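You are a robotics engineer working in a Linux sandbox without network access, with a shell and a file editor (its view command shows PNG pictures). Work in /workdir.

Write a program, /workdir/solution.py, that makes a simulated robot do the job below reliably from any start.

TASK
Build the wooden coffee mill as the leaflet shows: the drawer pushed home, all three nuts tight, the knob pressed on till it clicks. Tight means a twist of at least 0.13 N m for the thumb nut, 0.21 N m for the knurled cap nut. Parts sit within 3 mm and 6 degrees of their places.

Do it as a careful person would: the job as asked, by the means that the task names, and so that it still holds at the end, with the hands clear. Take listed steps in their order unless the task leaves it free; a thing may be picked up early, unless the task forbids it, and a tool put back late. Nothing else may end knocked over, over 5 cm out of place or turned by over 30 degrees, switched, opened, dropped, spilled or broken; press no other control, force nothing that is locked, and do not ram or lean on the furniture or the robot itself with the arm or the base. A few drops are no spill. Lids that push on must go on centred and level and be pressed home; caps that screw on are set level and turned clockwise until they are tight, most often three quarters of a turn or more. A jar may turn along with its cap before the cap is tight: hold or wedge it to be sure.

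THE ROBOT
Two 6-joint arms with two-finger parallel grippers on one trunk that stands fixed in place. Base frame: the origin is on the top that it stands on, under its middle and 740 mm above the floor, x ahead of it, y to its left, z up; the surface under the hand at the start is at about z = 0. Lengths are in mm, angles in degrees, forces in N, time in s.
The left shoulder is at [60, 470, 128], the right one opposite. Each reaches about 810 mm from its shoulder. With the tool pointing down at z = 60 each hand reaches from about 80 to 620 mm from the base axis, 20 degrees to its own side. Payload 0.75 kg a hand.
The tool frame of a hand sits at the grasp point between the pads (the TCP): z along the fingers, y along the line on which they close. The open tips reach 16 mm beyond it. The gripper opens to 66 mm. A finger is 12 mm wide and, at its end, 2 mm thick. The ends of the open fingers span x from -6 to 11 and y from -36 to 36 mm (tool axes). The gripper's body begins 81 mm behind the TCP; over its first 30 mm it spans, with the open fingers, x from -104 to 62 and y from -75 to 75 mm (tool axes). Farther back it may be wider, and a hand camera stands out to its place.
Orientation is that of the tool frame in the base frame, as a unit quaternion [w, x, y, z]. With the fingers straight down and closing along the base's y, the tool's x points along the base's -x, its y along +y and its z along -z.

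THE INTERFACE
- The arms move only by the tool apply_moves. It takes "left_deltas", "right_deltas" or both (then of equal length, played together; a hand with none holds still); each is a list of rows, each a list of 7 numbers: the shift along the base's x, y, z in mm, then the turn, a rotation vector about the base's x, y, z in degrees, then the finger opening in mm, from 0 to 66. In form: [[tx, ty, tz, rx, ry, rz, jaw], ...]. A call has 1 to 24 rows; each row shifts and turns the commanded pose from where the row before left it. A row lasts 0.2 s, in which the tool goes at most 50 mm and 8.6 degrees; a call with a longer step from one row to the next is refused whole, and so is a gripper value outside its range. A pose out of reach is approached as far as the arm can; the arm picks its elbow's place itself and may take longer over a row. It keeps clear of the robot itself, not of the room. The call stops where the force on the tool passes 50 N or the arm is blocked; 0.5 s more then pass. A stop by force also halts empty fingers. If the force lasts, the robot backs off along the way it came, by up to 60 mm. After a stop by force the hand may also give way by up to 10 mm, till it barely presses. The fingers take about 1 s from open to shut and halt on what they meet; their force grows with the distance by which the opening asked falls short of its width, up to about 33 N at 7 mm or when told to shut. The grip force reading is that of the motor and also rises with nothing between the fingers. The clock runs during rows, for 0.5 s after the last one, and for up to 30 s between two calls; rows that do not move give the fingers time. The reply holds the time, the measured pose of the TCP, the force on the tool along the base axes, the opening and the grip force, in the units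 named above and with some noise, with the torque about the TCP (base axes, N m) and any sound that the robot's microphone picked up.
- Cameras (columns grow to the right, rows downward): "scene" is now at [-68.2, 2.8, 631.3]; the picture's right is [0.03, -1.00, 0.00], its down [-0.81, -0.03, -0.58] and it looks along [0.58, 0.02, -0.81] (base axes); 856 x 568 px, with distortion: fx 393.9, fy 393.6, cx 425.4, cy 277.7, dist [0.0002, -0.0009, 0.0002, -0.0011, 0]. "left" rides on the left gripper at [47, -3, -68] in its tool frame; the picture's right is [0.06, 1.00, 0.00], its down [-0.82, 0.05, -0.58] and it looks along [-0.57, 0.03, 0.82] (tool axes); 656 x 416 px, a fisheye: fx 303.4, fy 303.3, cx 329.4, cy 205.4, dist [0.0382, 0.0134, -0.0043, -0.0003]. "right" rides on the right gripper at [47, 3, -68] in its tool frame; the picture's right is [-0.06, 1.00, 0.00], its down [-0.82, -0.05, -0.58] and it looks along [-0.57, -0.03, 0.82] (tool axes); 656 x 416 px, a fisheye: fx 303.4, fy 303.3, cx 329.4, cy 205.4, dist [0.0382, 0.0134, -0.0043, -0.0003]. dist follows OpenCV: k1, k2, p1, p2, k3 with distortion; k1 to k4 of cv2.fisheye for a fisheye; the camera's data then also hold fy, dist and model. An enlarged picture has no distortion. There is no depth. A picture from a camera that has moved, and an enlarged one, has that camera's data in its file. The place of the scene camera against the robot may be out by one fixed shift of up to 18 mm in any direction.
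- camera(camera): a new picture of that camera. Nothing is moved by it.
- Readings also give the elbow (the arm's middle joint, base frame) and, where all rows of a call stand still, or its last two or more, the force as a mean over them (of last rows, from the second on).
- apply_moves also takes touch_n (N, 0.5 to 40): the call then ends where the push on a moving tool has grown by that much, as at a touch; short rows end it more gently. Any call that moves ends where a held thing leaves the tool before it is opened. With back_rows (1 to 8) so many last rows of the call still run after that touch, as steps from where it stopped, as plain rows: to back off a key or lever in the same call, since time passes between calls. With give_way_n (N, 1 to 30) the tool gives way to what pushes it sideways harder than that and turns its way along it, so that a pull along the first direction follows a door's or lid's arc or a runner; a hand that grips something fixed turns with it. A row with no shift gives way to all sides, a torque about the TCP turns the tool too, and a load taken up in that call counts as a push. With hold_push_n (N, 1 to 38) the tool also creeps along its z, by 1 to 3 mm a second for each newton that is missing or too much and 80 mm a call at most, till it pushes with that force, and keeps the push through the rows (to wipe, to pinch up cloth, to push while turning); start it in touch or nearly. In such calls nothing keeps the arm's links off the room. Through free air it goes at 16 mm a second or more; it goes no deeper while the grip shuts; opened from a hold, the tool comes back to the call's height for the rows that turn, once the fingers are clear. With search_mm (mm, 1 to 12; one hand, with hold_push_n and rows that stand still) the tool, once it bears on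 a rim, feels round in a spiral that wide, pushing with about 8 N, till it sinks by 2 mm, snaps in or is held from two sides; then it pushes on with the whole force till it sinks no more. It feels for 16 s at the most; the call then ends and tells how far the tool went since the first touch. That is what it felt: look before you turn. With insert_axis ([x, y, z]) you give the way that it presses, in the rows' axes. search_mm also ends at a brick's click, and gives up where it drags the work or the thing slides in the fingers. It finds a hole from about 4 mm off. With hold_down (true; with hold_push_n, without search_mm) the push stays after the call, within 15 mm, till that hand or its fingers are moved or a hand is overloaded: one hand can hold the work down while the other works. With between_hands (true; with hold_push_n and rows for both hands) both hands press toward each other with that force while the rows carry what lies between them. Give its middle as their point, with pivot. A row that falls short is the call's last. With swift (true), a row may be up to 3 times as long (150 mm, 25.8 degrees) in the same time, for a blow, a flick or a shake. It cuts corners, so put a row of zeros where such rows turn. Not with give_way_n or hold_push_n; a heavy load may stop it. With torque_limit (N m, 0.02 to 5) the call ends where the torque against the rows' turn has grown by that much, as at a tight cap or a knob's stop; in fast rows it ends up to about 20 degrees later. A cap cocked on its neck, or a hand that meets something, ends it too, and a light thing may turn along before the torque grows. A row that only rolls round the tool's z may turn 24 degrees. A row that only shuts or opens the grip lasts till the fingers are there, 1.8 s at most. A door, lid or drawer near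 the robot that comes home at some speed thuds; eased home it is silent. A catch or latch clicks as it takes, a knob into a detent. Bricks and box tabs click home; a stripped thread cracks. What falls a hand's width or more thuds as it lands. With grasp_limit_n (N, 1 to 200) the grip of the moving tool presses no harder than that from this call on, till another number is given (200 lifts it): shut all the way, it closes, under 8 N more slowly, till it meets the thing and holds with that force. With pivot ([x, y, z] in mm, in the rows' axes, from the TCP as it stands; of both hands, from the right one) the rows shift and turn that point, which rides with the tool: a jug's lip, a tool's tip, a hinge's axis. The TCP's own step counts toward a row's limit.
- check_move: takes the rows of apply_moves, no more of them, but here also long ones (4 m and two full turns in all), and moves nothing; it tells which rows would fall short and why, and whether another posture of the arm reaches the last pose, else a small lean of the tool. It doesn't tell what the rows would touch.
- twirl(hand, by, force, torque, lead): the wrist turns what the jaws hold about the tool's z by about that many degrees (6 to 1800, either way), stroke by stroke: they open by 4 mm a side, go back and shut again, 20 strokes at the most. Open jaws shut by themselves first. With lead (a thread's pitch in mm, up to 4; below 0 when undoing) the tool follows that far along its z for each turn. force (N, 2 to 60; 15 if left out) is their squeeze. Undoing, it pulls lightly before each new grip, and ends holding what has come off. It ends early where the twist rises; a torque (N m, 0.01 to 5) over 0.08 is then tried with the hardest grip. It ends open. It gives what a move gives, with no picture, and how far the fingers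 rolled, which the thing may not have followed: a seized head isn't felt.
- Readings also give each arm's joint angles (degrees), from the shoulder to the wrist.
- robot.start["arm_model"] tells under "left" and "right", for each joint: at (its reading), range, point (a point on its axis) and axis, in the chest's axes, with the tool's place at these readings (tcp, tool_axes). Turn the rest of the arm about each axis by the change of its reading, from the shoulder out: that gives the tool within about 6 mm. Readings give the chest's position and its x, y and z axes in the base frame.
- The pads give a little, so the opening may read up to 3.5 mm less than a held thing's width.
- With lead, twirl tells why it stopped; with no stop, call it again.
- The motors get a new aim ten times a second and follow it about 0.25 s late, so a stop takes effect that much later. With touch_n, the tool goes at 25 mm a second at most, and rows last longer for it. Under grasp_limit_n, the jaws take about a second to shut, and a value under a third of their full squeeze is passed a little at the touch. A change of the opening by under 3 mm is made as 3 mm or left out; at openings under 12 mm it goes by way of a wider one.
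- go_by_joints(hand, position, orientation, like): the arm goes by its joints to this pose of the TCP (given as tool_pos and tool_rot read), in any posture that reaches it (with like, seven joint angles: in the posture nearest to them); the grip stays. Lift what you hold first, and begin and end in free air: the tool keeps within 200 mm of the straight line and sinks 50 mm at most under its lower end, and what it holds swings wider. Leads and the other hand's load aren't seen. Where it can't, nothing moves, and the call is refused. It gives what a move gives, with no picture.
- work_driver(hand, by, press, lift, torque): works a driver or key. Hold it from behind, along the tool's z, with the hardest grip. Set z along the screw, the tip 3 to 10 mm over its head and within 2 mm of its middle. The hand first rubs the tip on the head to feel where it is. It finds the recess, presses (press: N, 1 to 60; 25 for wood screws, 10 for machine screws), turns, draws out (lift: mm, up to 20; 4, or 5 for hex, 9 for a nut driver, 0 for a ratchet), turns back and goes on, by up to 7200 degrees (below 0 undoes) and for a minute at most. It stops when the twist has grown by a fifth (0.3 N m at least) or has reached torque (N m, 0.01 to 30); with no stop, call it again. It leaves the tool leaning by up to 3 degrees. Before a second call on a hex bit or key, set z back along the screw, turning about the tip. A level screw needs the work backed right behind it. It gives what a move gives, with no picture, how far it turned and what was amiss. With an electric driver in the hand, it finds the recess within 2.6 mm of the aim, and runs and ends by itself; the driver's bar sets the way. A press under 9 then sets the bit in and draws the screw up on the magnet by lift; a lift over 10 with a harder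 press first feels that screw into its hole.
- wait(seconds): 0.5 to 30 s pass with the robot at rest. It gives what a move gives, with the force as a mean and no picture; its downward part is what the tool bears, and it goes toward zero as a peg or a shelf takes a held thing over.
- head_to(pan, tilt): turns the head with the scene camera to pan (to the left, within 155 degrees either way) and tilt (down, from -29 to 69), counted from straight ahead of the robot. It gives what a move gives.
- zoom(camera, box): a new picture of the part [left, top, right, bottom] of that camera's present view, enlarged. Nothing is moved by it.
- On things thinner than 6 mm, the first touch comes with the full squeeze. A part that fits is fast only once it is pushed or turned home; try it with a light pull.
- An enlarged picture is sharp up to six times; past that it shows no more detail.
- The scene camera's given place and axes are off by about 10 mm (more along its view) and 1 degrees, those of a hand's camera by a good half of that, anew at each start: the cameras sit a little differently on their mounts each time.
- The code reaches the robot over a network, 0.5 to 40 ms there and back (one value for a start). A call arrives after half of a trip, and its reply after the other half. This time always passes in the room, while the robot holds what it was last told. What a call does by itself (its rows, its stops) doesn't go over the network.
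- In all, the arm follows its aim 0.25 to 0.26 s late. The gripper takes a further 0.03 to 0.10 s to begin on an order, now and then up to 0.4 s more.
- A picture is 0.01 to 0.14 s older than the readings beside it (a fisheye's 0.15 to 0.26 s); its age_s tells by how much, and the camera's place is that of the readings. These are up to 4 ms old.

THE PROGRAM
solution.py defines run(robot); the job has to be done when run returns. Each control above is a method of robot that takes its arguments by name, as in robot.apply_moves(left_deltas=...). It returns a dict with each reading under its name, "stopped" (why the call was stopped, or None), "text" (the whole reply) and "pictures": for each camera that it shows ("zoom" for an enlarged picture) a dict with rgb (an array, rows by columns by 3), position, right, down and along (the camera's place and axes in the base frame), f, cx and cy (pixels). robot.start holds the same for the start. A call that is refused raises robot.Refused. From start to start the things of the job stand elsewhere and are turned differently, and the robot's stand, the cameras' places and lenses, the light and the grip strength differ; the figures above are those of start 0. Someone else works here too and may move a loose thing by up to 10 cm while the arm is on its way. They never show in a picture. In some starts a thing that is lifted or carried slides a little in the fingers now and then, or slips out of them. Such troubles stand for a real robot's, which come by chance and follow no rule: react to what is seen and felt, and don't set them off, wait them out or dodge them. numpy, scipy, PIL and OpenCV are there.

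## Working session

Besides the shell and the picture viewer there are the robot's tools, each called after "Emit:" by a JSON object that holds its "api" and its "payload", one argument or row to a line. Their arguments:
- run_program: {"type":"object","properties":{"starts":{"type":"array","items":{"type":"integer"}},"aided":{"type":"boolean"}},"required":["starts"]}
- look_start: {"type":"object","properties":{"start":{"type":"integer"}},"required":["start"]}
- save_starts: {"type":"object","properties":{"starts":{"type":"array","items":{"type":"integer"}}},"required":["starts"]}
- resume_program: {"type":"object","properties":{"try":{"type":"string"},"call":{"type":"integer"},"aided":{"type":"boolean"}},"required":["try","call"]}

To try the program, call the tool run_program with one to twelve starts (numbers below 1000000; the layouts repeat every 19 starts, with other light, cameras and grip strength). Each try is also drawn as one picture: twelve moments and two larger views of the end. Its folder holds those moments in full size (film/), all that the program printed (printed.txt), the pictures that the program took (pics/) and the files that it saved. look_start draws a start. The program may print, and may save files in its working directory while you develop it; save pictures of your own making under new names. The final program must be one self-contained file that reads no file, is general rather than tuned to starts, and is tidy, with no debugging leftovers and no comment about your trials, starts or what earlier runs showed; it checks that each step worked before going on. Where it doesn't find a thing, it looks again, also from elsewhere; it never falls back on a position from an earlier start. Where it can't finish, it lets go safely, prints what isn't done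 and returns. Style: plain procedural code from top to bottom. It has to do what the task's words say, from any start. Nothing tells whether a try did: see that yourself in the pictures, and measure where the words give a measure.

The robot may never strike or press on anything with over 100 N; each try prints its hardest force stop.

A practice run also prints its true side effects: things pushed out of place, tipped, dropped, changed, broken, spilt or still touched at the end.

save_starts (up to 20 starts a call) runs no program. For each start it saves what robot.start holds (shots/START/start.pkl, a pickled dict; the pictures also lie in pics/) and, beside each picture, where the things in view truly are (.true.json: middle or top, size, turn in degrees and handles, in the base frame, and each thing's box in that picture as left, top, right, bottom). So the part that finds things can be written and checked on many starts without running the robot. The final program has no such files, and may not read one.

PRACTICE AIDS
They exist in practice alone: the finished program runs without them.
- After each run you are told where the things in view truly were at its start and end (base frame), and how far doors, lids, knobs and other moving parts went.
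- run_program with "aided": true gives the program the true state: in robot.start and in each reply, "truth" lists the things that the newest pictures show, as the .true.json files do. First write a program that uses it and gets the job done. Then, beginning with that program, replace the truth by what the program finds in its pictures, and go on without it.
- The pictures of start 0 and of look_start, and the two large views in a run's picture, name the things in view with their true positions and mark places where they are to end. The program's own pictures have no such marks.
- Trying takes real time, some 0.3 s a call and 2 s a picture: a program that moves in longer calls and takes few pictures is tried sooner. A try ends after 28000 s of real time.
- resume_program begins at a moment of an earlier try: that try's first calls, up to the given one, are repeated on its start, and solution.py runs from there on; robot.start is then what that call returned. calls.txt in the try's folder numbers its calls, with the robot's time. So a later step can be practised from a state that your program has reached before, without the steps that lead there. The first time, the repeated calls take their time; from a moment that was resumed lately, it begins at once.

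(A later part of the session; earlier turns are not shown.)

```bash
cd /workdir && cat src/g_look.py src/h_plan.py src/h_spots.py
```

```text
# ---------------------------------------------------------------- looking with the hands' cameras, and calibration

FAIR, ENOUGH, SURE = 0.155, 0.2, 0.29  # shares of a thing's edges found in a picture
ON_TABLE = (30, 30, 3, 0.6, 0.6, 20)  # how far a thing's six freedoms may lie from what is believed of it


def zoom_in(whole, points, margin):
    """An enlarged picture that takes in these points and so many mm around them."""
    height, width = whole['rgb'].shape[:2]
    pixels = np.clip(project(whole, points), 0, [width, height])
    half = np.ptp(pixels, axis=0) / 2 + margin * pixels_per_mm(whole, points.mean(0))
    half = np.maximum(half, width / 13)
    middle = (pixels.min(0) + pixels.max(0)) / 2
    corners = np.clip([middle - half, middle + half], 0, [width, height])
    picture = ask('zoom', camera=whole['camera'], box=[int(v) for v in corners.ravel()])['pictures']['zoom']
    return dict(as_view(picture), at=whole['at'], screens=whole['screens'])


def hand_view(hand, points=None, margin=10.0):
    """A picture from the hand's camera: enlarged on these points if they need less than the whole of it."""
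    known = dict(camera=hand, at=tool_now(hand) @ state['mount'][hand],
                 screens=placed(pair(SCREENS, reading(hand, 'finger_gap')), tool_now(hand)))
    whole = dict(state['lens'][hand], **known)
    if points is None or np.ptp(np.clip(project(whole, points), 0, whole['rgb'].shape[1::-1]), axis=0).max() > 380:
        return dict(as_view(ask('camera', camera=hand)['pictures'][hand]), **known)
    return zoom_in(whole, points, margin)


def shifts_that_fit(solids, T, view, within, others, level):
    """The poses, shifted across the view by up to so many mm, at which the edges agree best with the picture.

    They keep their height if they are to stay level, or else their distance from the camera.
    """
    points, tangents = visible_edges(solids, T, view, others)
    if len(points) < 20:
        return []
    centre = carry(T, points.mean(0))
    scale = pixels_per_mm(view, centre)
    blur = max(within / 25, size(points.std(0)) / 35, 0.3, 1 / scale)
    pixels, normals = edge_pixels(view, T, *(a[::len(points) // 200 + 1] for a in (points, tangents)))
    steps = np.arange(-within, within + 0.01, 1.5 * blur) * scale
    grid = np.stack(np.meshgrid(steps, steps), -1)
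    score = agreement(view, pixels + grid[:, :, None], normals, blur * scale).mean(-1)
    peaks = np.argwhere(score == ndimage.maximum_filter(score, 5))
    peaks = peaks[np.argsort(-score[tuple(peaks.T)])][:3]
    rays = rays_through(view, project(view, centre) + grid[tuple(peaks.T)])
    sight = centre - view['at'][:3, 3]
    rays *= sight[2] / rays[:, 2:] if level and rays[:, 2].max() < -0.4 else size(sight)
    return [(score[tuple(peak)], pose(ray - sight) @ T, blur) for peak, ray in zip(peaks, rays)]


def spun(T, yaws):
    return [T @ flat(0, 0, 0, yaw) for yaw in yaws]


def surest(fits):
    return max(fits, key=lambda fit: fit[1])


def fit_near(solids, poses, view, within, spread, others=()):
    """The best fitting pose within so many mm of one of these, and its share of edges found."""
    level = spread[0] > 3 * spread[2]
    starts = [start for T in poses for start in shifts_that_fit(solids, T, view, within, others, level)]
    starts.sort(key=lambda start: -start[0])
    starts = [(start, wide * blur) for score, start, blur in starts[:4] if score > 0.7 * starts[0][0] for wide in (3, 1.3)]
    fits = []
    for start, reach in starts + [(poses[0], 1.2)]:
        fine = max(0.3, 2.5 / pixels_per_mm(view, start[:3, 3]))
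        fits.append(refine(solids, start, [view], spread, others, np.geomspace(max(reach, fine), fine, 5)))
    return surest(fits)


def fit_among(solids, poses, view, blur, spread, others=()):
    """The best fitting pose near one of these, which lie about twice the blur apart, and its share of edges found."""
    scale, scores = pixels_per_mm(view, poses[0][:3, 3]), []
    for T in poses:
        points, tangents = visible_edges(solids, T, view, others)
        scores.append(agreement(view, *edge_pixels(view, T, points, tangents), blur * scale).sum() / (len(points) + 60)
                      if len(points) else 0)
    fine = max(0.3, 2.5 / scale)
    reaches = np.geomspace(max(2 * blur, fine), fine, 5)
    return surest(refine(solids, poses[i], [view], spread, others, reaches) for i in np.argsort(scores)[-4:])


def calibrate_mount(hand, picture):
    """Finds where the hand's camera truly sits, from how it sees the open fingers."""
    state['lens'][hand] = whole = as_view(picture)
    whole['at'] = inv(arm_pose(hand, angles_now(hand))) @ whole['at']
    edges = [straight_edge(*((ends + Y * reading(hand, 'finger_gap') / 2) * [1, side, 1]), X, -X, 0, 0.7)
             for ends in FINGER_EDGES for side in (-1, 1)]
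    fingers = [dict(plain(box(0, 1, 0, 1, 900, 901)), edges=np.vstack(edges))]
    points, tangents = (a[::4] for a in visible_edges(fingers, np.eye(4), whole))
    shifts = np.stack(np.meshgrid(*[np.arange(-18, 18.1, 1.5)] * 3), -1).reshape(-1, 1, 3)
    score = agreement(whole, *edge_pixels(whole, np.eye(4), points + shifts, tangents), 2.8).mean(1)
    spread = (20, 20, 20, 1, 1, 1)
    fits = [refine(fingers, pose(shifts[i, 0]), [whole], spread, (), (3, 2, 1.3, 0.8, 0.6)) for i in np.argsort(-score)[:4]]
    T = surest(fits)[0]
    close = dict(as_view(ask('zoom', camera=hand, box=[165, 86, 495, 416])['pictures']['zoom']), at=whole['at'])
    T = refine(fingers, T, [whole, close], spread, (), (0.8, 0.5, 0.4))[0]
    state['mount'][hand] = inv(T) @ whole['at']


def look_poses(hand, point, far, count, pitches):
    """Free and reachable poses, as unlike each other as can be, from which the hand's camera sees this point."""
    toward = bearing(point - state['shoulder'][hand])
    poses = []
    for farther in (0, 60, 120):
        seen = state['mount'][hand][:3, 3] + (far + farther) * unit([-0.33, 0, 1])
        for pitch in pitches:
            for yaw in (0, -40, 40, -85, 85):
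                for lean in (0, -15, 15):
                    poses.append(pointing(point, toward + yaw, pitch) @ pose(turn=(lean, 0, 0)) @ pose(-seen))
    poses = np.array(poses)
    angles = angles_for(hand, poses)
    good = within_reach(angles) & (angles[:, 2] > 35)
    good[good] = clearance(hand_solids(66), poses[good], obstacles(hand), 45.0) > 44
    poses, angles, chosen = poses[good], angles[good] * [2, 1, 1, 1, 1, 0.4], [0]
    while len(chosen) < min(count, len(poses)):
        chosen.append(np.linalg.norm(angles[:, None] - angles[chosen], axis=-1).min(1).argmax())
    return poses[chosen] if len(poses) else []


def lookouts(point, far=220, count=3, pitches=(0, 15, 30, 45), hand=None):
    """Takes a hand, by default the nearer, to one pose after another from which its camera sees this point."""
    for hand in [hand] if hand else [nearer_hand(point), other(nearer_hand(point))]:
        park(other(hand))
        for T in look_poses(hand, point, far, count, pitches):
            travel(hand, T)
            if state['jaw'][hand] < 66:
                set_jaw(hand, 66)
            yield hand
            count -= 1
        if not count:
            return


def solve_offsets(sightings):
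    """The joints' offsets and the case's place that best explain all the sightings of the case."""
    def misses(x):
        offsets = dict(zip(HANDS, x[:18].reshape(2, 9)))
        errors = np.array([arm_pose(hand, angles, offsets[hand]) @ seen for hand, angles, seen in sightings])
        errors = inv(flat(x[18], x[19], 80, x[20])) @ errors @ pose(80 * Z)
        return np.r_[(x[:18].reshape(2, 9) / [2, 2, 2, 2, 2, 2, 2, 2, 10]).ravel(), errors[:, :3, 3].ravel() / 0.6,
                     Rotation.from_matrix(errors[:, :3, :3]).as_rotvec(degrees=True).ravel() / 0.15]

    case = place_of('case')
    first = np.r_[state['offsets']['left'], state['offsets']['right'], case[:2, 3], yaw_of(case)]
    x = optimize.least_squares(misses, first, loss='soft_l1', max_nfev=40).x
    state['offsets'] = dict(zip(HANDS, x[:18].reshape(2, 9)))
    note_place('case', at=flat(x[18], x[19], 0, x[20]))


def shows_front(view, at):
    """How much speaks for the drawer's opening being where it would be with the case at this pose."""
    points, tangents = visible_edges(SHAPES['case'], at, view)
    front = (np.abs(points[:, 0]) < 32) & (points[:, 1] < 0) & (np.abs(points[:, 2] - 42) < 28)
    pixels, normals = edge_pixels(view, at, points[front], tangents[front])
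    return (agreement(view, pixels, normals, 0.8 * pixels_per_mm(view, at[:3, 3])) - 0.55).sum()


def calibrate_arms():
    """Looks at the case from several sides, and learns from that where its front is and how the readings are off."""
    sightings, front = [], 0.0
    for hand in HANDS:
        seen = 0
        for _ in lookouts(carry(place_of('case'), 70 * Z), 230, 7, hand=hand):
            view = hand_view(hand, dots_of('case'), 15 if seen else 45)
            at, share = fit_near(SHAPES['case'], spun(place_of('case'), [0] if seen else [0, -6, 6]), view,
                                 25 if seen else 70, (30, 30, 30, 5, 5, 5), solids_around('case') + ROBOT)
            if share > ENOUGH:
                seen += 1
                front += shows_front(view, at) - shows_front(view, at @ flat(0, 0, 0, 180))
                sightings.append((hand, angles_now(hand), inv(tool_now(hand)) @ at))
                solve_offsets(sightings)
        if seen < 2:
            raise Failed(f'the {hand} hand does not get to see the case')
    if front < 0:
        note_place('case', at=place_of('case') @ flat(0, 0, 0, 180))
# ---------------------------------------------------------------- choosing grips

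ROUND = np.arange(0, 360, 15)
PITCHES = (0, -15, 15, -30, 30, 45)
LYING = tuple(side * pitch for pitch in (40, 50, 60, 75, 90, 105, 120) for side in (-1, 1))


def grips(width, spots, turns, pitches, cost=0.0, pad=2.0):
    """Tool poses in a part's frame. A spot is x, y, the height of the fingertips' lowest corner, and a yaw."""
    return [(flat(0, 0, 0, turn) @ pointing((x, y, low + 5 * np.abs(heading(pitch)).sum()), yaw, pitch)
             @ pose((-pad, 0, 5 - TIP[2])), width, cost)
            for x, y, low, yaw in spots for turn in turns for pitch in pitches]


GRIPS = {
    'case': [grip for yaw in (0, -12, 12, -20, 20)
             for grip in grips(53.8, [(0, 0, 86, yaw)], (0, 180), (-40, -30, -15, 30, 38, 45), abs(yaw) / 12)],
    'drawer': grips(56, [(0, 14, 12, 90)], [0], PITCHES) + grips(56, [(0, 36, 12, 90)], [0], PITCHES, 1.0)
    + grips(56, [(0, 36, 12, -90), (0, 70, 12, -90), (0, 70, 12, 90)], [0], PITCHES, 2.0),
    'shaft': grips(12, [(0, 0, 72, 0)], ROUND, PITCHES + LYING),
    'ring': grips(45.9, [(0, 0, 9.5, 0)], ROUND, PITCHES),
    'hopper': grips(3.2, [(0, -37.2, 37, 0), (0, 37.2, 37, 0)], ROUND, PITCHES + (-40, 38)),
    'bridge': grips(25.9, [(0, 0, 2, 0)], (0, 180), PITCHES)
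    + grips(25.9, [(0, 0, 2, yaw) for yaw in (-30, -15, 15, 30)], (0, 180), PITCHES, 0.5),
    'thumb nut': grips(22.3, [(0, 0, 2.5, 0)], ROUND, PITCHES + LYING, pad=0),
    'collar': grips(20.8, [(0, 0, 2.5, 0)], ROUND, PITCHES + LYING),
    'wheel': grips(35, [(0, 0, 2, 0)], ROUND, PITCHES),
    'crank': grips(11.7, [(22, 0, 2, 0), (22, 0, 2, 180)], [0], PITCHES)
    + grips(21.9, [(0, 0, 2.5, yaw) for yaw in (-40, -20, 20, 40, 140, 160, 200, 220)], [0], PITCHES, 3.0),
    'cap nut': grips(23.5, [(0, 0, 2.5, 0)], ROUND, PITCHES + LYING, pad=0),
    'knob': grips(29.6, [(0, 0, 22, 0)], ROUND, PITCHES + LYING),
}
PERIOD = {'case': 360, 'drawer': 360, 'crank': 360, 'ring': 180, 'bridge': 180, 'shaft': 60}  # the rest are round
HOVER = 60.0  # how far back from a grip the hand first looks


def wide_for(width):
    return min(66.0, width + 14)


def loose_for(width):
    return min(66.0, width + 8)


def strain(hand, poses):
    """How awkward each pose is for the arm; without limit where it is out of reach."""
    q = angles_for(hand, poses)
    pitch = np.degrees(np.arccos(np.clip(-poses[..., 2, 2], -1, 1)))
    cost = ((np.maximum(48 - q[..., 2], 0) / 12) ** 2 + (pitch / 28) ** 2 + (q[..., 5] / 140) ** 4
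            + (np.maximum(30 - q[..., 4], 0) / 10) ** 2)
    return np.where(within_reach(q), cost, np.inf)


def effort(hand, ways, opening, strangers, familiars):
    """The cost of each way, which is a row of tool poses: its strain, and how near it comes to things.

    The hand is meant to come close to the familiars.
    """
    cost = strain(hand, ways).max(1)
    good = np.flatnonzero(np.isfinite(cost))
    if len(good):
        poses = ways[good].reshape(-1, 4, 4)
        _, first, again = np.unique(np.round(poses.reshape(-1, 16), 1) + 0.0, True, True, axis=0)
        room = np.minimum.reduce([clearance(hand_solids(opening), poses[first], strangers, 16.0),
                                  clearance(pair(FINGERS, opening), poses[first], familiars, 4.0) * 4 + 8,
                                  clearance(PALM, poses[first], familiars, 16.0)])
        room = room[again.ravel()].reshape(len(good), -1).min(1)
        cost[good] += np.where(room > 4, (np.maximum(16 - room, 0) / 5) ** 2, np.inf)
    return cost


def mill_effort(hand, ways, opening, *but):
    """The cost of each way to a place at the mill or on the table."""
    mill = [name for name in things if name == 'case' or 'seat' in things[name]]
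    rest = [name for name in things if name not in mill]
    return effort(hand, ways, opening, solids_around(*mill, *but) + ROBOT, solids_around(*rest, *but) + TABLE)


def poor_sight(hand, poses, point):
    """The cost of having this point far from the middle of the camera's view."""
    seen = unit(carry(inv(poses @ state['mount'][hand]), [point])[:, 0])
    return beyond(np.degrees(np.arccos(seen[:, 2])), 35, 60)


def pick_costs(hand, name, at, suits):
    """For each grip, the cost of taking the thing from this place. Grips that have been tried in vain cost more."""
    tools, widths, costs = map(np.array, zip(*GRIPS[things[name]['kind']]))
    costs[[not suits(tool) for tool in tools]] = np.inf
    tools = at @ tools
    ways = np.stack([tools @ pose(-back * Z) for back in np.linspace(0, HOVER, 4)], 1)
    costs[(np.abs(tools[:, 2, 1]) > 0.14) | (tools[:, 2, 2] > -0.6)] = np.inf
    for tried in state['tried'].get((hand, name), []):
        costs += 3 * np.exp(-4 * ((tools - tried)[:, :3, :3] ** 2).sum((1, 2)))
    for width in set(widths):
        which = (widths == width) & np.isfinite(costs)
        costs[which] += effort(hand, ways[which], wide_for(width), solids_around(name) + ROBOT,
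                               placed(shape_of(name), at) + TABLE)
    return costs


def turned_ways(name, at):
    return np.array([at @ flat(0, 0, 0, turn) for turn in range(0, 360, PERIOD.get(things[name]['kind'], 15))])


def best_grip(name, at, goals, backs, suits=lambda grip: True, watched=None):
    """The cheapest way to bring a thing from a place to one of the goals: its cost, hand, grip, width and goal.

    backs are the shifts from the goal through which it comes in; the camera is to see the watched point from there.
    """
    kind = things[name]['kind']
    tools, widths, _ = map(np.array, zip(*GRIPS[kind]))
    plans = [(np.inf,)]
    for hand in HANDS:
        costs = pick_costs(hand, name, at, suits)
        for width in set(widths):
            which = np.flatnonzero((widths == width) & np.isfinite(costs))
            ends = (goals[None] @ tools[which, None]).reshape(-1, 4, 4)
            ways = np.stack([pose(back) @ ends for back in backs], 1)
            total = mill_effort(hand, ways, loose_for(width), name)
            if watched is not None:
                total += poor_sight(hand, ways[:, -1], watched)
            total = total.reshape(len(which), len(goals)) + costs[which, None]
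            if len(which):
                i, j = np.unravel_index(total.argmin(), total.shape)
                plans.append((total[i, j], hand, tools[which[i]], width, goals[j]))
    return min(plans, key=lambda plan: plan[0])
# ---------------------------------------------------------------- choosing places on the table

def loose_things():
    return [name for name, thing in things.items() if 'at' in thing and name != 'case']


def learn_table():
    """The table is only known to be there among the things and the robot's own feet."""
    feet = all_dots(ROBOT)
    dots = np.vstack([feet[feet[:, 0] > 0]] + [dots_of(name) for name in things if not missing([name])])
    state['table'] = cv2.convexHull(dots[dots[:, 2] < 30, :2].astype(np.float32))


def table_spots(margin):
    grid = [(x, y) for x in range(-450, 600, 15) for y in range(-390, 400, 15)]
    return np.array([(x, y, 0.0) for x, y in grid if cv2.pointPolygonTest(state['table'], (x, y), True) > margin])


def from_shoulders(points):
    """How far the points are from each of the shoulders, as seen from above."""
    return np.array([np.linalg.norm((points - state['shoulder'][hand])[..., :2], axis=-1) for hand in HANDS])


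def nearer_hand(point):
    return HANDS[from_shoulders(point).argmin()]


def beyond(value, easy, most):
    """A cost that begins where the value is no longer easy, and has no limit past the most."""
    return np.where(value < most, 4 * (np.maximum(value - easy, 0) / (most - easy)) ** 2, np.inf)


def skyline(solids):
    """The highest dot over each small patch of the table, as far as it may be in a hand's way."""
    dots = all_dots(solids)
    dots = dots[np.argsort(-dots[:, 2])]
    dots = dots[dots[:, 2] < 330]
    return dots[np.unique(np.round(dots[:, :2] / 14), axis=0, return_index=True)[1]]


def outside(points, x, y0, y1):
    """How far points are from a rectangle that reaches this far to both sides of the y axis."""
    u, v = points[..., 0], points[..., 1]
    return np.hypot(np.maximum(np.abs(u) - x, 0), np.maximum(np.maximum(y0 - v, v - y1), 0))


def room_to_work(dots, goals):
    """How much room the dots leave for sliding the case to each of the goals, and for putting the drawer in there."""
    now = place_of('case')
    seen, front = carry(inv(goals), dots), -80 if 'seat' in things['drawer'] else -64
    room = outside(seen, 68, front, 64) - 14 - 0.35 * dots[:, 2]
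    if 'seat' not in things['drawer']:
        room = np.minimum(room, outside(seen, 29, -210, -56) - 20 - 0.45 * np.minimum(dots[:, 2], 130))
    steps = np.array([gap(now, goal) for goal in goals])
    for share in (0.2, 0.4, 0.6, 0.8):
        between = np.tile(now, (len(goals), 1, 1))
        between[:, :3, :3] = euler('Z', [yaw_of(now) + share * steps[:, 5]])
        between[:, :3, 3] += share * steps[:, :3]
        room = np.minimum(room, outside(carry(inv(between), dots), 68, front, 64) - 10)
    return room


def can_take(name):
    return any(pick_costs(hand, name, place_of(name), lambda grip: True).min() < 6 for hand in HANDS)


def hemmed_in(goal):
    """The parts that no hand could take in their turn, if the mill were built at this place."""
    known, names = dict(things), set()
    note_place('case', at=goal)
    for name in SEATS:
        if 'at' in things[name] and not can_take(name):
            names.add(name)
        note_place(name, seat=in_case(seat_of(name)))
    things.update(known)
    return names


def work_places():
    """Places for the case, the handiest first, each with the parts that would be in the way."""
    now = place_of('case')
    spots = table_spots(55)
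    spots = spots[(np.linalg.norm(spots - now[:3, 3], axis=1) < 240) & (from_shoulders(spots).min(0) < 490)
                  & (from_shoulders(spots).max(0) < 700)]
    goals = np.array([flat(*spot[:2], 0, yaw_of(now) + turn) for spot in [now[:3, 3], *spots] for turn in range(-90, 91, 15)])
    far = from_shoulders(carry(goals, [(0, 0, 0), (POSTS[0], 0, 0), (POSTS[1], 0, 0), (0, -74, 0), (0, -154, 0)]))
    facing = np.array([wrap(bearing(goals[:, :3, 1].T) - bearing((goals[:, :3, 3] - 110 * goals[:, :3, 1]
                                                                  - state['shoulder'][hand]).T)) for hand in HANDS])
    fitting = {'cap nut': beyond(far[..., 0], 440, 492), 'thumb nut 1': beyond(far[..., 1], 455, 515),
               'thumb nut 2': beyond(far[..., 2], 455, 515), 'shaft': beyond(far[..., 0], 490, 640),
               'drawer': beyond(far[..., 3:].max(-1), 480, 545) + beyond(np.abs(facing), 120, 160)}
    shift, turn = np.linalg.norm(goals[:, :2, 3] - now[:2, 3], axis=1), np.abs(wrap(bearing(goals[:, :3, 0].T) - yaw_of(now)))
    costs = (shift + turn > 1) * 2 + shift / 70 + turn / 35
    parts = [name for name in loose_things() if name in SEATS]
    for name in parts:
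        relay = (from_shoulders(place_of(name)[:3, 3]) > (535 if 'nut' in name else 590)) * {'shaft': 6, 'drawer': 4}.get(name, 1.5)
        costs += (fitting.get(name, beyond(far[..., 0], 480, 600) / 2) + relay[:, None]).min(0)
    goals, costs = goals[np.isfinite(costs)], costs[np.isfinite(costs)]
    costs += beyond(-room_to_work(skyline(solids_around('case', *parts) + ROBOT), goals).min(1), -10, 5)
    rooms = {name: room_to_work(skyline(placed(shape_of(name), place_of(name))), goals).min(1) for name in parts}
    for name, room in rooms.items():
        costs += np.minimum(beyond(-room, -25, 0) / 4, 3) * (4 if name == 'shaft' else 1)
    hopeless = hemmed_in(flat(2000, 0, 0))
    while costs.min(initial=np.inf) < np.inf:
        i = costs.argmin()
        hemmed = hemmed_in(goals[i]) - hopeless
        if all(map(can_take, hemmed)):
            yield goals[i], [name for name in parts if rooms[name][i] <= 0 or name in hemmed]
            costs[(np.abs(goals - goals[i]) < [0.01, 0.01, 0.01, 25]).all((1, 2))] = np.inf
        else:
            costs[np.linalg.norm(goals[:, :3, 3] - goals[i, :3, 3], axis=1) < 25] = np.inf


def free_spots(name):
    """Places with room to set this thing down, and a cost for how tight each is."""
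    spots, dots = table_spots(25), skyline(solids_around(name) + ROBOT)
    own = all_dots(shape_of(name))
    radius = size(np.ptp(own, axis=0)[:2]) / 2
    room = (np.linalg.norm(spots[:, None, :2] - dots[:, :2], axis=-1) - 0.5 * np.minimum(dots[:, 2], 160)).min(1)
    room = np.minimum(room, 20 + room_to_work(spots, state['work place'][None])[0]) - radius
    return spots, beyond(-room, -45, -15)
```

```bash
cd /workdir && cat src/h_zfind.py src/i_pick.py
```

```text
# ---------------------------------------------------------------- finding things on the table
# A tint is a colour against the table's, in logarithms: how bright, how much redder than green, greener than blue.

BARE, IRON, STEEL = (-0.1, 0, 0), (-1.45, 0.04, 0.04), (-0.35, 0, 0.02)
TINTS = {'case': IRON, 'drawer': (-0.9, 0.37, 0.43), 'hopper': (-1.2, -0.5, 0.3), 'bridge': IRON, 'crank': IRON,
         'wheel': (-1.2, 1.1, 0.4), 'collar': (-0.8, -0.35, -0.45), 'thumb nut': (-0.7, 0.2, 0.95),
         'knob': (-0.95, 0.3, 0.25), 'ring': STEEL, 'shaft': STEEL, 'block': (-0.2, 0.07, 0.28), 'cap nut': STEEL}
RESTS = {'case': [0], 'drawer': [0, 90, 180, 270], 'hopper': [0, 75, 180], 'bridge': [0], 'crank': [0, 90, 270],
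         'knob': [83, 0, 180], 'ring': [0, 90, 180], 'shaft': [0, 96], 'cap nut': [0, 90, 180]}  # tilts; else 0 or 90
PLATES = [box(-185, 185, y - 120, y + 120, 0, 3, spacing=30) for y in (-470, 470)]  # dark, under the arms
PANS = (0, 70, -70, 140, -140)
CELL = 2.5
GRID = np.stack(np.meshgrid(np.arange(-500, 800, CELL), np.arange(-700, 700, CELL), 0.0), -1)[:, :, 0]

# How dark the leaflet is, from 0 to 9, in squares of 15 mm: twenty rows from its top down.
INK = """
0445445443345554246330000000 1222233221231122221222100021 2000342001530002220023300052 0010000100000100011200014300
0286200443000310034421048800 0799501554002551145543048720 0688403853002431255455354551 1012011111120111333334432221
3000221001530004420015410021 0032000100000000000000001200 0043000241010420003810004200 0355200454023210030300015410
0343100443025453145421024310 1011111010113223122343112100 4000333001600000400111113000 0000000000000046200003889300
0021000170000078500003979300 0021010050000399800003979400 1134321220000398600002787300 2343123111111113111111121111
"""


def free_pixels(view):
    """Where the picture shows neither the robot nor a thing that is already known."""
    covered = np.zeros(view['rgb'].shape[:2], np.uint8)
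    hands = [body for hand in HANDS for body in placed(hand_solids(reading(hand, 'finger_gap')), tool_now(hand))]
    for body in solids_around() + ROBOT + PLATES + hands:
        dots = all_dots([body])
        dots = dots[carry(inv(view['at']), dots)[:, 2] > 25]
        if len(dots):
            cv2.fillConvexPoly(covered, cv2.convexHull(project(view, dots).astype(np.int32)), 1)
    return cv2.dilate(covered, np.ones((7, 7), np.uint8)) == 0


def on_grid(view, image, height):
    """The image as it would lie on a level at this height; zero where the view doesn't reach."""
    pixels = project(view, GRID + height * Z)
    return sample(image.astype(np.float32), pixels) * in_frame(view, pixels)


def soft(image, width):
    return cv2.GaussianBlur(image, (0, 0), width)


def cells_in(outline):
    mask = np.zeros(GRID.shape[:2], np.uint8)
    return cv2.fillConvexPoly(mask, cv2.convexHull(((outline - GRID[0, 0, :2]) / CELL).astype(np.int32)), 1) > 0


def likeness(tints, tint):
    return np.exp(-0.5 * (((tints - tint) / [0.45, *[0.06 + 0.25 * size(tint[1:])] * 2]) ** 2).sum(-1))


def chart(view):
    """What a view shows of the table: its free pixels, their tints and slopes, and the cells that lie on the table."""
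    free = free_pixels(view)
    bare = (on_grid(view, free, 0) > 0.9) & cells_in(state['table'])
    if bare.sum() < 300:
        return None
    logs = np.log(view['rgb'].astype(np.float32) + 12)
    red, green, blue = np.moveaxis(logs - np.median(sample(logs, project(view, GRID[bare])), 0), -1, 0)
    tints = np.dstack([(red + green + blue) / 3, red - green, green - blue])
    slopes = np.array([cv2.Sobel(soft(logs, 1.0), cv2.CV_32F, dx, 1 - dx) / 8 for dx in (1, 0)])
    slopes /= np.sqrt((slopes ** 2).sum((0, 3)) + 0.05 ** 2)[..., None]
    patches = ndimage.label(on_grid(view, likeness(tints, BARE) * ((slopes ** 2).sum((0, 3)) < 0.3), 0) > 0.3)[0]
    top = bare | np.isin(patches, patches[bare & (patches > 0)])
    top = cells_in(GRID[top, :2]) & (from_shoulders(GRID).min(0) < 660)
    if place_of('leaflet') is not None:
        top &= carry(inv(place_of('leaflet')), GRID)[..., 1] < 80
    return free, tints, slopes, top


def likely_spots(view, kind):
    """Places where the view shows a patch of this kind's tint and size, with edges all round and table beyond."""
    charted, dots = chart(view), all_dots(SHAPES[kind])
    if charted is None:
        return []
    free, tints, slopes, top = charted
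    height, width = dots[:, 2].max() / 2, np.ptp(dots, axis=0)[:2].max() / 3 / CELL
    xx, yy, xy = (soft(on_grid(view, (slopes[i] * slopes[j]).sum(-1) * free, height), width)
                  for i, j in ((0, 0), (1, 1), (0, 1)))
    table, seen = (soft(on_grid(view, image * free, height), 2 * width + 6) for image in (likeness(tints, BARE), 1))
    score = soft(on_grid(view, likeness(tints, TINTS[kind]) * free, height), width) * (table / (seen + 0.05)) ** 2
    score *= np.sqrt(np.abs(xx + yy - 0.9 * np.hypot(xx - yy, 2 * xy))) * (0.15 + 0.85 * top)
    score *= from_shoulders(GRID).min(0) < 740
    peaks = (score == ndimage.maximum_filter(score, int(2 * width) + 9)) & (score > max(0.004, 0.2 * score.max()))
    return sorted(zip(score[peaks], GRID[peaks]), key=lambda peak: -peak[0])[:5]


def rests(kind, spot, tilt):
    """The poses in which a thing of this kind rests at this tilt, with its middle over the spot."""
    T = pose(turn=tilt * (X if kind == 'crank' else -Y))
    dots = carry(T, all_dots(SHAPES[kind]))
    low, high = dots.min(0), dots.max(0)
    yaws = FACETS.get(kind, [0])
    if tilt % 180 or kind in PERIOD:
        yaws = np.arange(0, 360 if tilt % 180 else PERIOD[kind], np.clip(800 / size((high - low)[:2]), 5, 20))
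    return [flat(*spot[:2], -low[2], yaw) @ pose((low + high) * [-0.5, -0.5, 0]) @ T for yaw in yaws]


def fit_at(view, kind, spot, spread=ON_TABLE):
    """Enlarges the view on a spot and fits a thing of this kind there. Returns how sure that is, and the pose."""
    dots, free = all_dots(SHAPES[kind]), free_pixels(view).astype(np.float32)
    length = np.ptp(dots, axis=0).max()
    within, fits = 8 + 0.3 * length, []
    ways = [rests(kind, spot, tilt) for tilt in RESTS.get(kind, [0, 90])]
    close = zoom_in(view, carry(np.concatenate(ways), dots[::10]).reshape(-1, 3), within + 5)
    for poses in ways:
        at, share = fit_near(SHAPES[kind], poses, close, within, spread, solids_around() + ROBOT)
        pixels = project(view, carry(at, dots))
        fits.append((share * (0.7 if fits else 1) * min(1.0, (sample(free, pixels) * in_frame(view, pixels)).mean() / 0.7), at))
        if fits[-1][0] > SURE:
            break
    return max(fits, key=lambda fit: fit[0])


def fit_leaflet(view):
    """The upright pose at which the leaflet's ink matches the picture best, and how well, up to 1."""
    sheet = np.stack(np.meshgrid(np.arange(-202.5, 203, 15), np.arange(284.5, -1, -15), 0.0), -1).reshape(-1, 3)
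    ink = np.array([float(digit) for digit in INK if digit.isdigit()])
    sheet, dark = carry(SHAPES['leaflet'][0]['at'], sheet), -soft(view['tone'].mean(2), 3)

    def match(places, step):
        poses = np.tile(np.eye(4), (len(places), 1, 1))
        poses[:, :3, :3], poses[:, :2, 3] = euler('Z', [places[:, 2]]), places[:, :2]
        pixels = project(view, carry(poses, sheet[::step]))
        seen, values = in_frame(view, pixels), sample(dark, pixels)
        values = (values - (values * seen).sum(1, keepdims=True) / (seen.sum(1, keepdims=True) + 1e-9)) * seen
        return unit(values) @ unit(ink[::step] - ink[::step].mean())

    spots = GRID[::5, ::5].reshape(-1, 3)
    spots = spots[in_frame(view, project(view, spots)) & (np.linalg.norm(spots, axis=1) < 850)]
    places = [np.c_[spots[:, :2], bearing(spots.T) - 90 + turn] for turn in range(-45, 46, 6)]
    scores = np.concatenate([match(some, 5) for some in places])
    steps = np.stack(np.meshgrid(*[np.arange(-2, 3)] * 3), -1).reshape(-1, 3) * [3, 3, 1.5]
    places = (np.vstack(places)[np.argsort(-scores)[:30], None] + steps).reshape(-1, 3)
    scores = match(places, 1)
    x, y, yaw = places[scores.argmax()]
    return flat(x, y, 0, yaw), scores.max()


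def head_view(pan):
    for hand in HANDS:
        park(hand)
    ask('head_to', pan=pan, tilt=64)
    view = as_view(ask('camera', camera='scene')['pictures']['scene'])
    return dict(view, camera='scene', at=view['at'] @ state['head'])


def correct_head(view, seen, true):
    """Takes the head's camera to sit so that what it saw at one pose is at the other."""
    state['head'] = state['head'] @ inv(view['at']) @ true @ inv(seen) @ view['at']
    view['at'] = true @ inv(seen) @ view['at']


def find_case():
    for pan in PANS:
        view = head_view(pan)
        for _, spot in likely_spots(view, 'case'):
            share, at = fit_at(view, 'case', spot, (30, 30, 30, 3, 3, 20))
            if share > ENOUGH:
                note_place('case', at=flat(*at[:2, 3], 0, yaw_of(at)))
                correct_head(view, at, place_of('case'))
                return view
    raise Failed('the case is nowhere to be seen')


def find_leaflet():
    best = 0.5
    for pan in PANS:
        at, match = fit_leaflet(head_view(pan))
        if match > best:
            best = match
            note_place('leaflet', at=at)
        if best > 0.75:
            return


def vantage_views(near):
    """One view of the table after another: from the head, and from the hands, beginning near this point."""
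    yield head_view(0)
    yield from map(hand_view, lookouts(near, 260, 2))
    yield from map(head_view, PANS[1:])
    spots = table_spots(-60)
    while len(spots):
        near = spots[np.linalg.norm(spots - near, axis=1).argmin()]
        spots = spots[np.linalg.norm(spots - near, axis=1) > 220]
        yield from map(hand_view, lookouts(near, 260, 1))


def look_closer(name, point):
    if min(distance(body, carry(inv(body['at']), point)) for body in solids_around() + ROBOT) < 3:
        return
    for hand in lookouts(point, 200, 2, (15, 0, 30)):
        share, at = fit_at(hand_view(hand), things[name]['kind'], point)
        if share > FAIR:
            note_place(name, at=at)
        if not FAIR / 2 < share <= FAIR:
            return


def search(names, near):
    """Finds these things on the table. What a view leaves in doubt, a hand goes to look at."""
    for number, view in enumerate(vantage_views(near)):
        doubts = []
        for name in missing(names):
            kind, guesses = things[name]['kind'], []
            for score, spot in likely_spots(view, kind):
                share, at = fit_at(view, kind, spot)
                if share > SURE and (number == 0 or view['camera'] in HANDS):
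                    note_place(name, at=at)
                    break
                if share > 0.05:
                    guesses.append((score * share, share, name, carry(at, all_dots(SHAPES[kind]).mean(0))))
            doubts += sorted(guesses, key=lambda guess: -guess[0])[:2]
        for _, _, name, point in sorted(doubts, key=lambda doubt: -doubt[1]):
            if missing([name]):
                look_closer(name, point)
        if not missing(names) or number > 1 and not missing(SEATS):
            return
    raise Failed(f'the {missing(names)[0]} is nowhere to be seen')


def survey():
    """Finds everything on the table, and calibrates the cameras and the arms on the way."""
    names = sorted([*SEATS, 'block'], key=lambda name: list(TINTS).index(name.rstrip(' 12')))
    things.update({name: dict(kind=name.rstrip(' 12')) for name in ['case', 'leaflet', *names]})
    for hand in HANDS:
        calibrate_mount(hand, state['robot'].start['pictures'][hand])
    for hand in HANDS:
        relax(hand)
    learn_table()
    view = find_case()
    find_leaflet()
    first = place_of('case')
    calibrate_arms()
    case = place_of('case')
    correct_head(view, min(spun(first, (0, 180)), key=lambda at: abs(gap(at, case)[5])), case)
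    find_leaflet()
    learn_table()
    search(names, case[:3, 3] + 120 * unit(case[:3, 3]))
    learn_table()
# ---------------------------------------------------------------- taking things up and setting them down

FACETS = {'thumb nut': (0, 10, 20), 'cap nut': (0, 10, 20), 'wheel': (0, 12, 24)}  # yaws at which to seek the knurls


def dots_of(name):
    return carry(place_of(name), all_dots(shape_of(name)))


def turned_by_lugs(at, view):
    """The ring's pose with its lugs where the picture shows them; among all its edges they count for little."""
    body, *lugs = SHAPES['ring']
    yaws, others, scores = np.arange(-90, 90, 1.5), placed([body], at) + solids_around('ring'), []
    for T in spun(at, yaws):
        points, tangents = visible_edges(lugs, T, view, others)
        found = agreement(view, *edge_pixels(view, T, points, tangents), 0.33 * pixels_per_mm(view, at[:3, 3]))
        scores.append((found - 0.1).sum() / np.sqrt(len(points) + 40))
    say('lugs', yaws[np.argmax(scores + 0.5 * np.exp(-(yaws / 4) ** 2))], round(max(scores), 1))
    return at @ flat(0, 0, 0, yaws[np.argmax(scores + 0.5 * np.exp(-(yaws / 4) ** 2))])


def see_on_table(hand, name, within):
    """Looks at a thing near where it is believed to be, and corrects that belief."""
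    view = hand_view(hand, dots_of(name), within * 0.7)
    at, share = fit_near(shape_of(name), spun(place_of(name), FACETS.get(things[name]['kind'], [0])), view, within,
                         ON_TABLE, solids_around(name))
    if share < FAIR:
        raise Failed(f'the {name} is not where it was')
    note_place(name, at=turned_by_lugs(at, view) if name == 'ring' else at)


def see_in_hand(hand, name, view, within=5.0):
    """Corrects the belief of how the thing sits in the fingers; it may have slid or swung between the pads."""
    tool, held, others = tool_now(hand), things[name]['held'][1], solids_around(name)
    fits = [fit_near(shape_of(name), [tool @ held], view, within, (4, 4, 4, 4, 4, 4), others)]
    if fits[0][1] < max(ENOUGH, 0.75 * things[name].get('share', 0.4)):
        poses = [tool @ pose((0, 0, out), (0, swing, 0)) @ held for swing in range(-30, 31, 10) for out in (-5, 0, 5, 10)]
        fits.append(fit_near(shape_of(name), poses, hand_view(hand, dots_of(name), 18), 12, (6, 4, 6, 4, 10, 4), others))
    at, share = surest(fits)
    if share < FAIR:
        raise Failed(f'the {name} does not sit in the fingers as it should')
    at = turned_by_lugs(at, view) if name == 'ring' else at
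    note_place(name, held=(hand, inv(tool) @ at), share=share)


def alike(name, at, wanted):
    """The thing's pose with that turn about its axis, among those that make no difference, nearest to the wanted."""
    turn = yaw_of(inv(at) @ wanted)
    period = PERIOD.get(things[name]['kind'])
    return at @ flat(0, 0, 0, turn - wrap(turn, period) if period else turn)


def grasp(hand, name, grip, width):
    planned = place_of(name)
    state['handled'] = name

    def aim(back):
        return alike(name, place_of(name), planned) @ grip @ pose(-back * Z)

    park(other(hand))
    state['jaw'][hand] = wide_for(width)
    travel(hand, aim(HOVER))
    see_on_table(hand, name, 20)
    if size(gap(planned @ grip, aim(0))[3:]) > 15:
        raise Failed(f'the {name} is turned otherwise than it seemed')
    glide(hand, aim(22))
    see_on_table(hand, name, 5)
    state['trying'] = (hand, name), aim(0)
    if creep(hand, aim(0), aim(0)[:3, 2]) > 5:
        raise Failed(f'the fingers do not get round the {name}')
    set_jaw(hand, 0, grasp_limit_n=200)
    if not width - 5 < reading(hand, 'finger_gap') < width + 3:
        raise Failed(f'the fingers did not shut on the {name}')
    note_place(name, held=(hand, inv(tool_now(hand)) @ place_of(name)))


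def pick(hand, name, grip, width):
    grasp(hand, name, grip, width)
    rise(hand, 25)
    see_in_hand(hand, name, hand_view(hand, dots_of(name), 6))


def let_go(hand, name, **where):
    relax(hand)
    note_place(name, **where)
    set_jaw(hand, loose_for(reading(hand, 'finger_gap') + 2))


def tool_for(name, at):
    """The pose of the tool that has the held thing at this place."""
    return at @ inv(things[name]['held'][1])


def set_down(hand, name, at):
    travel(hand, lifted(tool_for(name, at), 25))
    creep(hand, tool_for(name, lifted(at, -2)), -Z, give=4.0)
    let_go(hand, name, at=nudge(at, gap(at, place_of(name)) * [1, 1, 0, 0, 0, 1]))
    back_off(hand, 40)


def slide_case(hand, grip, width, goal):
    """The case is too heavy to carry, so it is slid over the table."""
    grasp(hand, 'case', grip, width)
    level, lead = np.array([1, 1, 0, 0, 0, 1]), np.zeros(6)
    for _ in range(20):
        start = tool_now(hand)
        step = gap(start, tool_for('case', goal)) * level
        if size(step[:3]) < 4 and abs(step[5]) < 3 or size(lead[:3]) > 70:
            break
        step /= max(1, size(step[:3]) / 25, abs(step[5]) / 15)
        glide(hand, nudge(start, step), 5.0)
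        lead += step - gap(start, tool_now(hand)) * level
    at = place_of('case')
    let_go(hand, 'case', at=flat(*at[:2, 3], 0, yaw_of(at)))
    back_off(hand, 90)
    find_mill()
```

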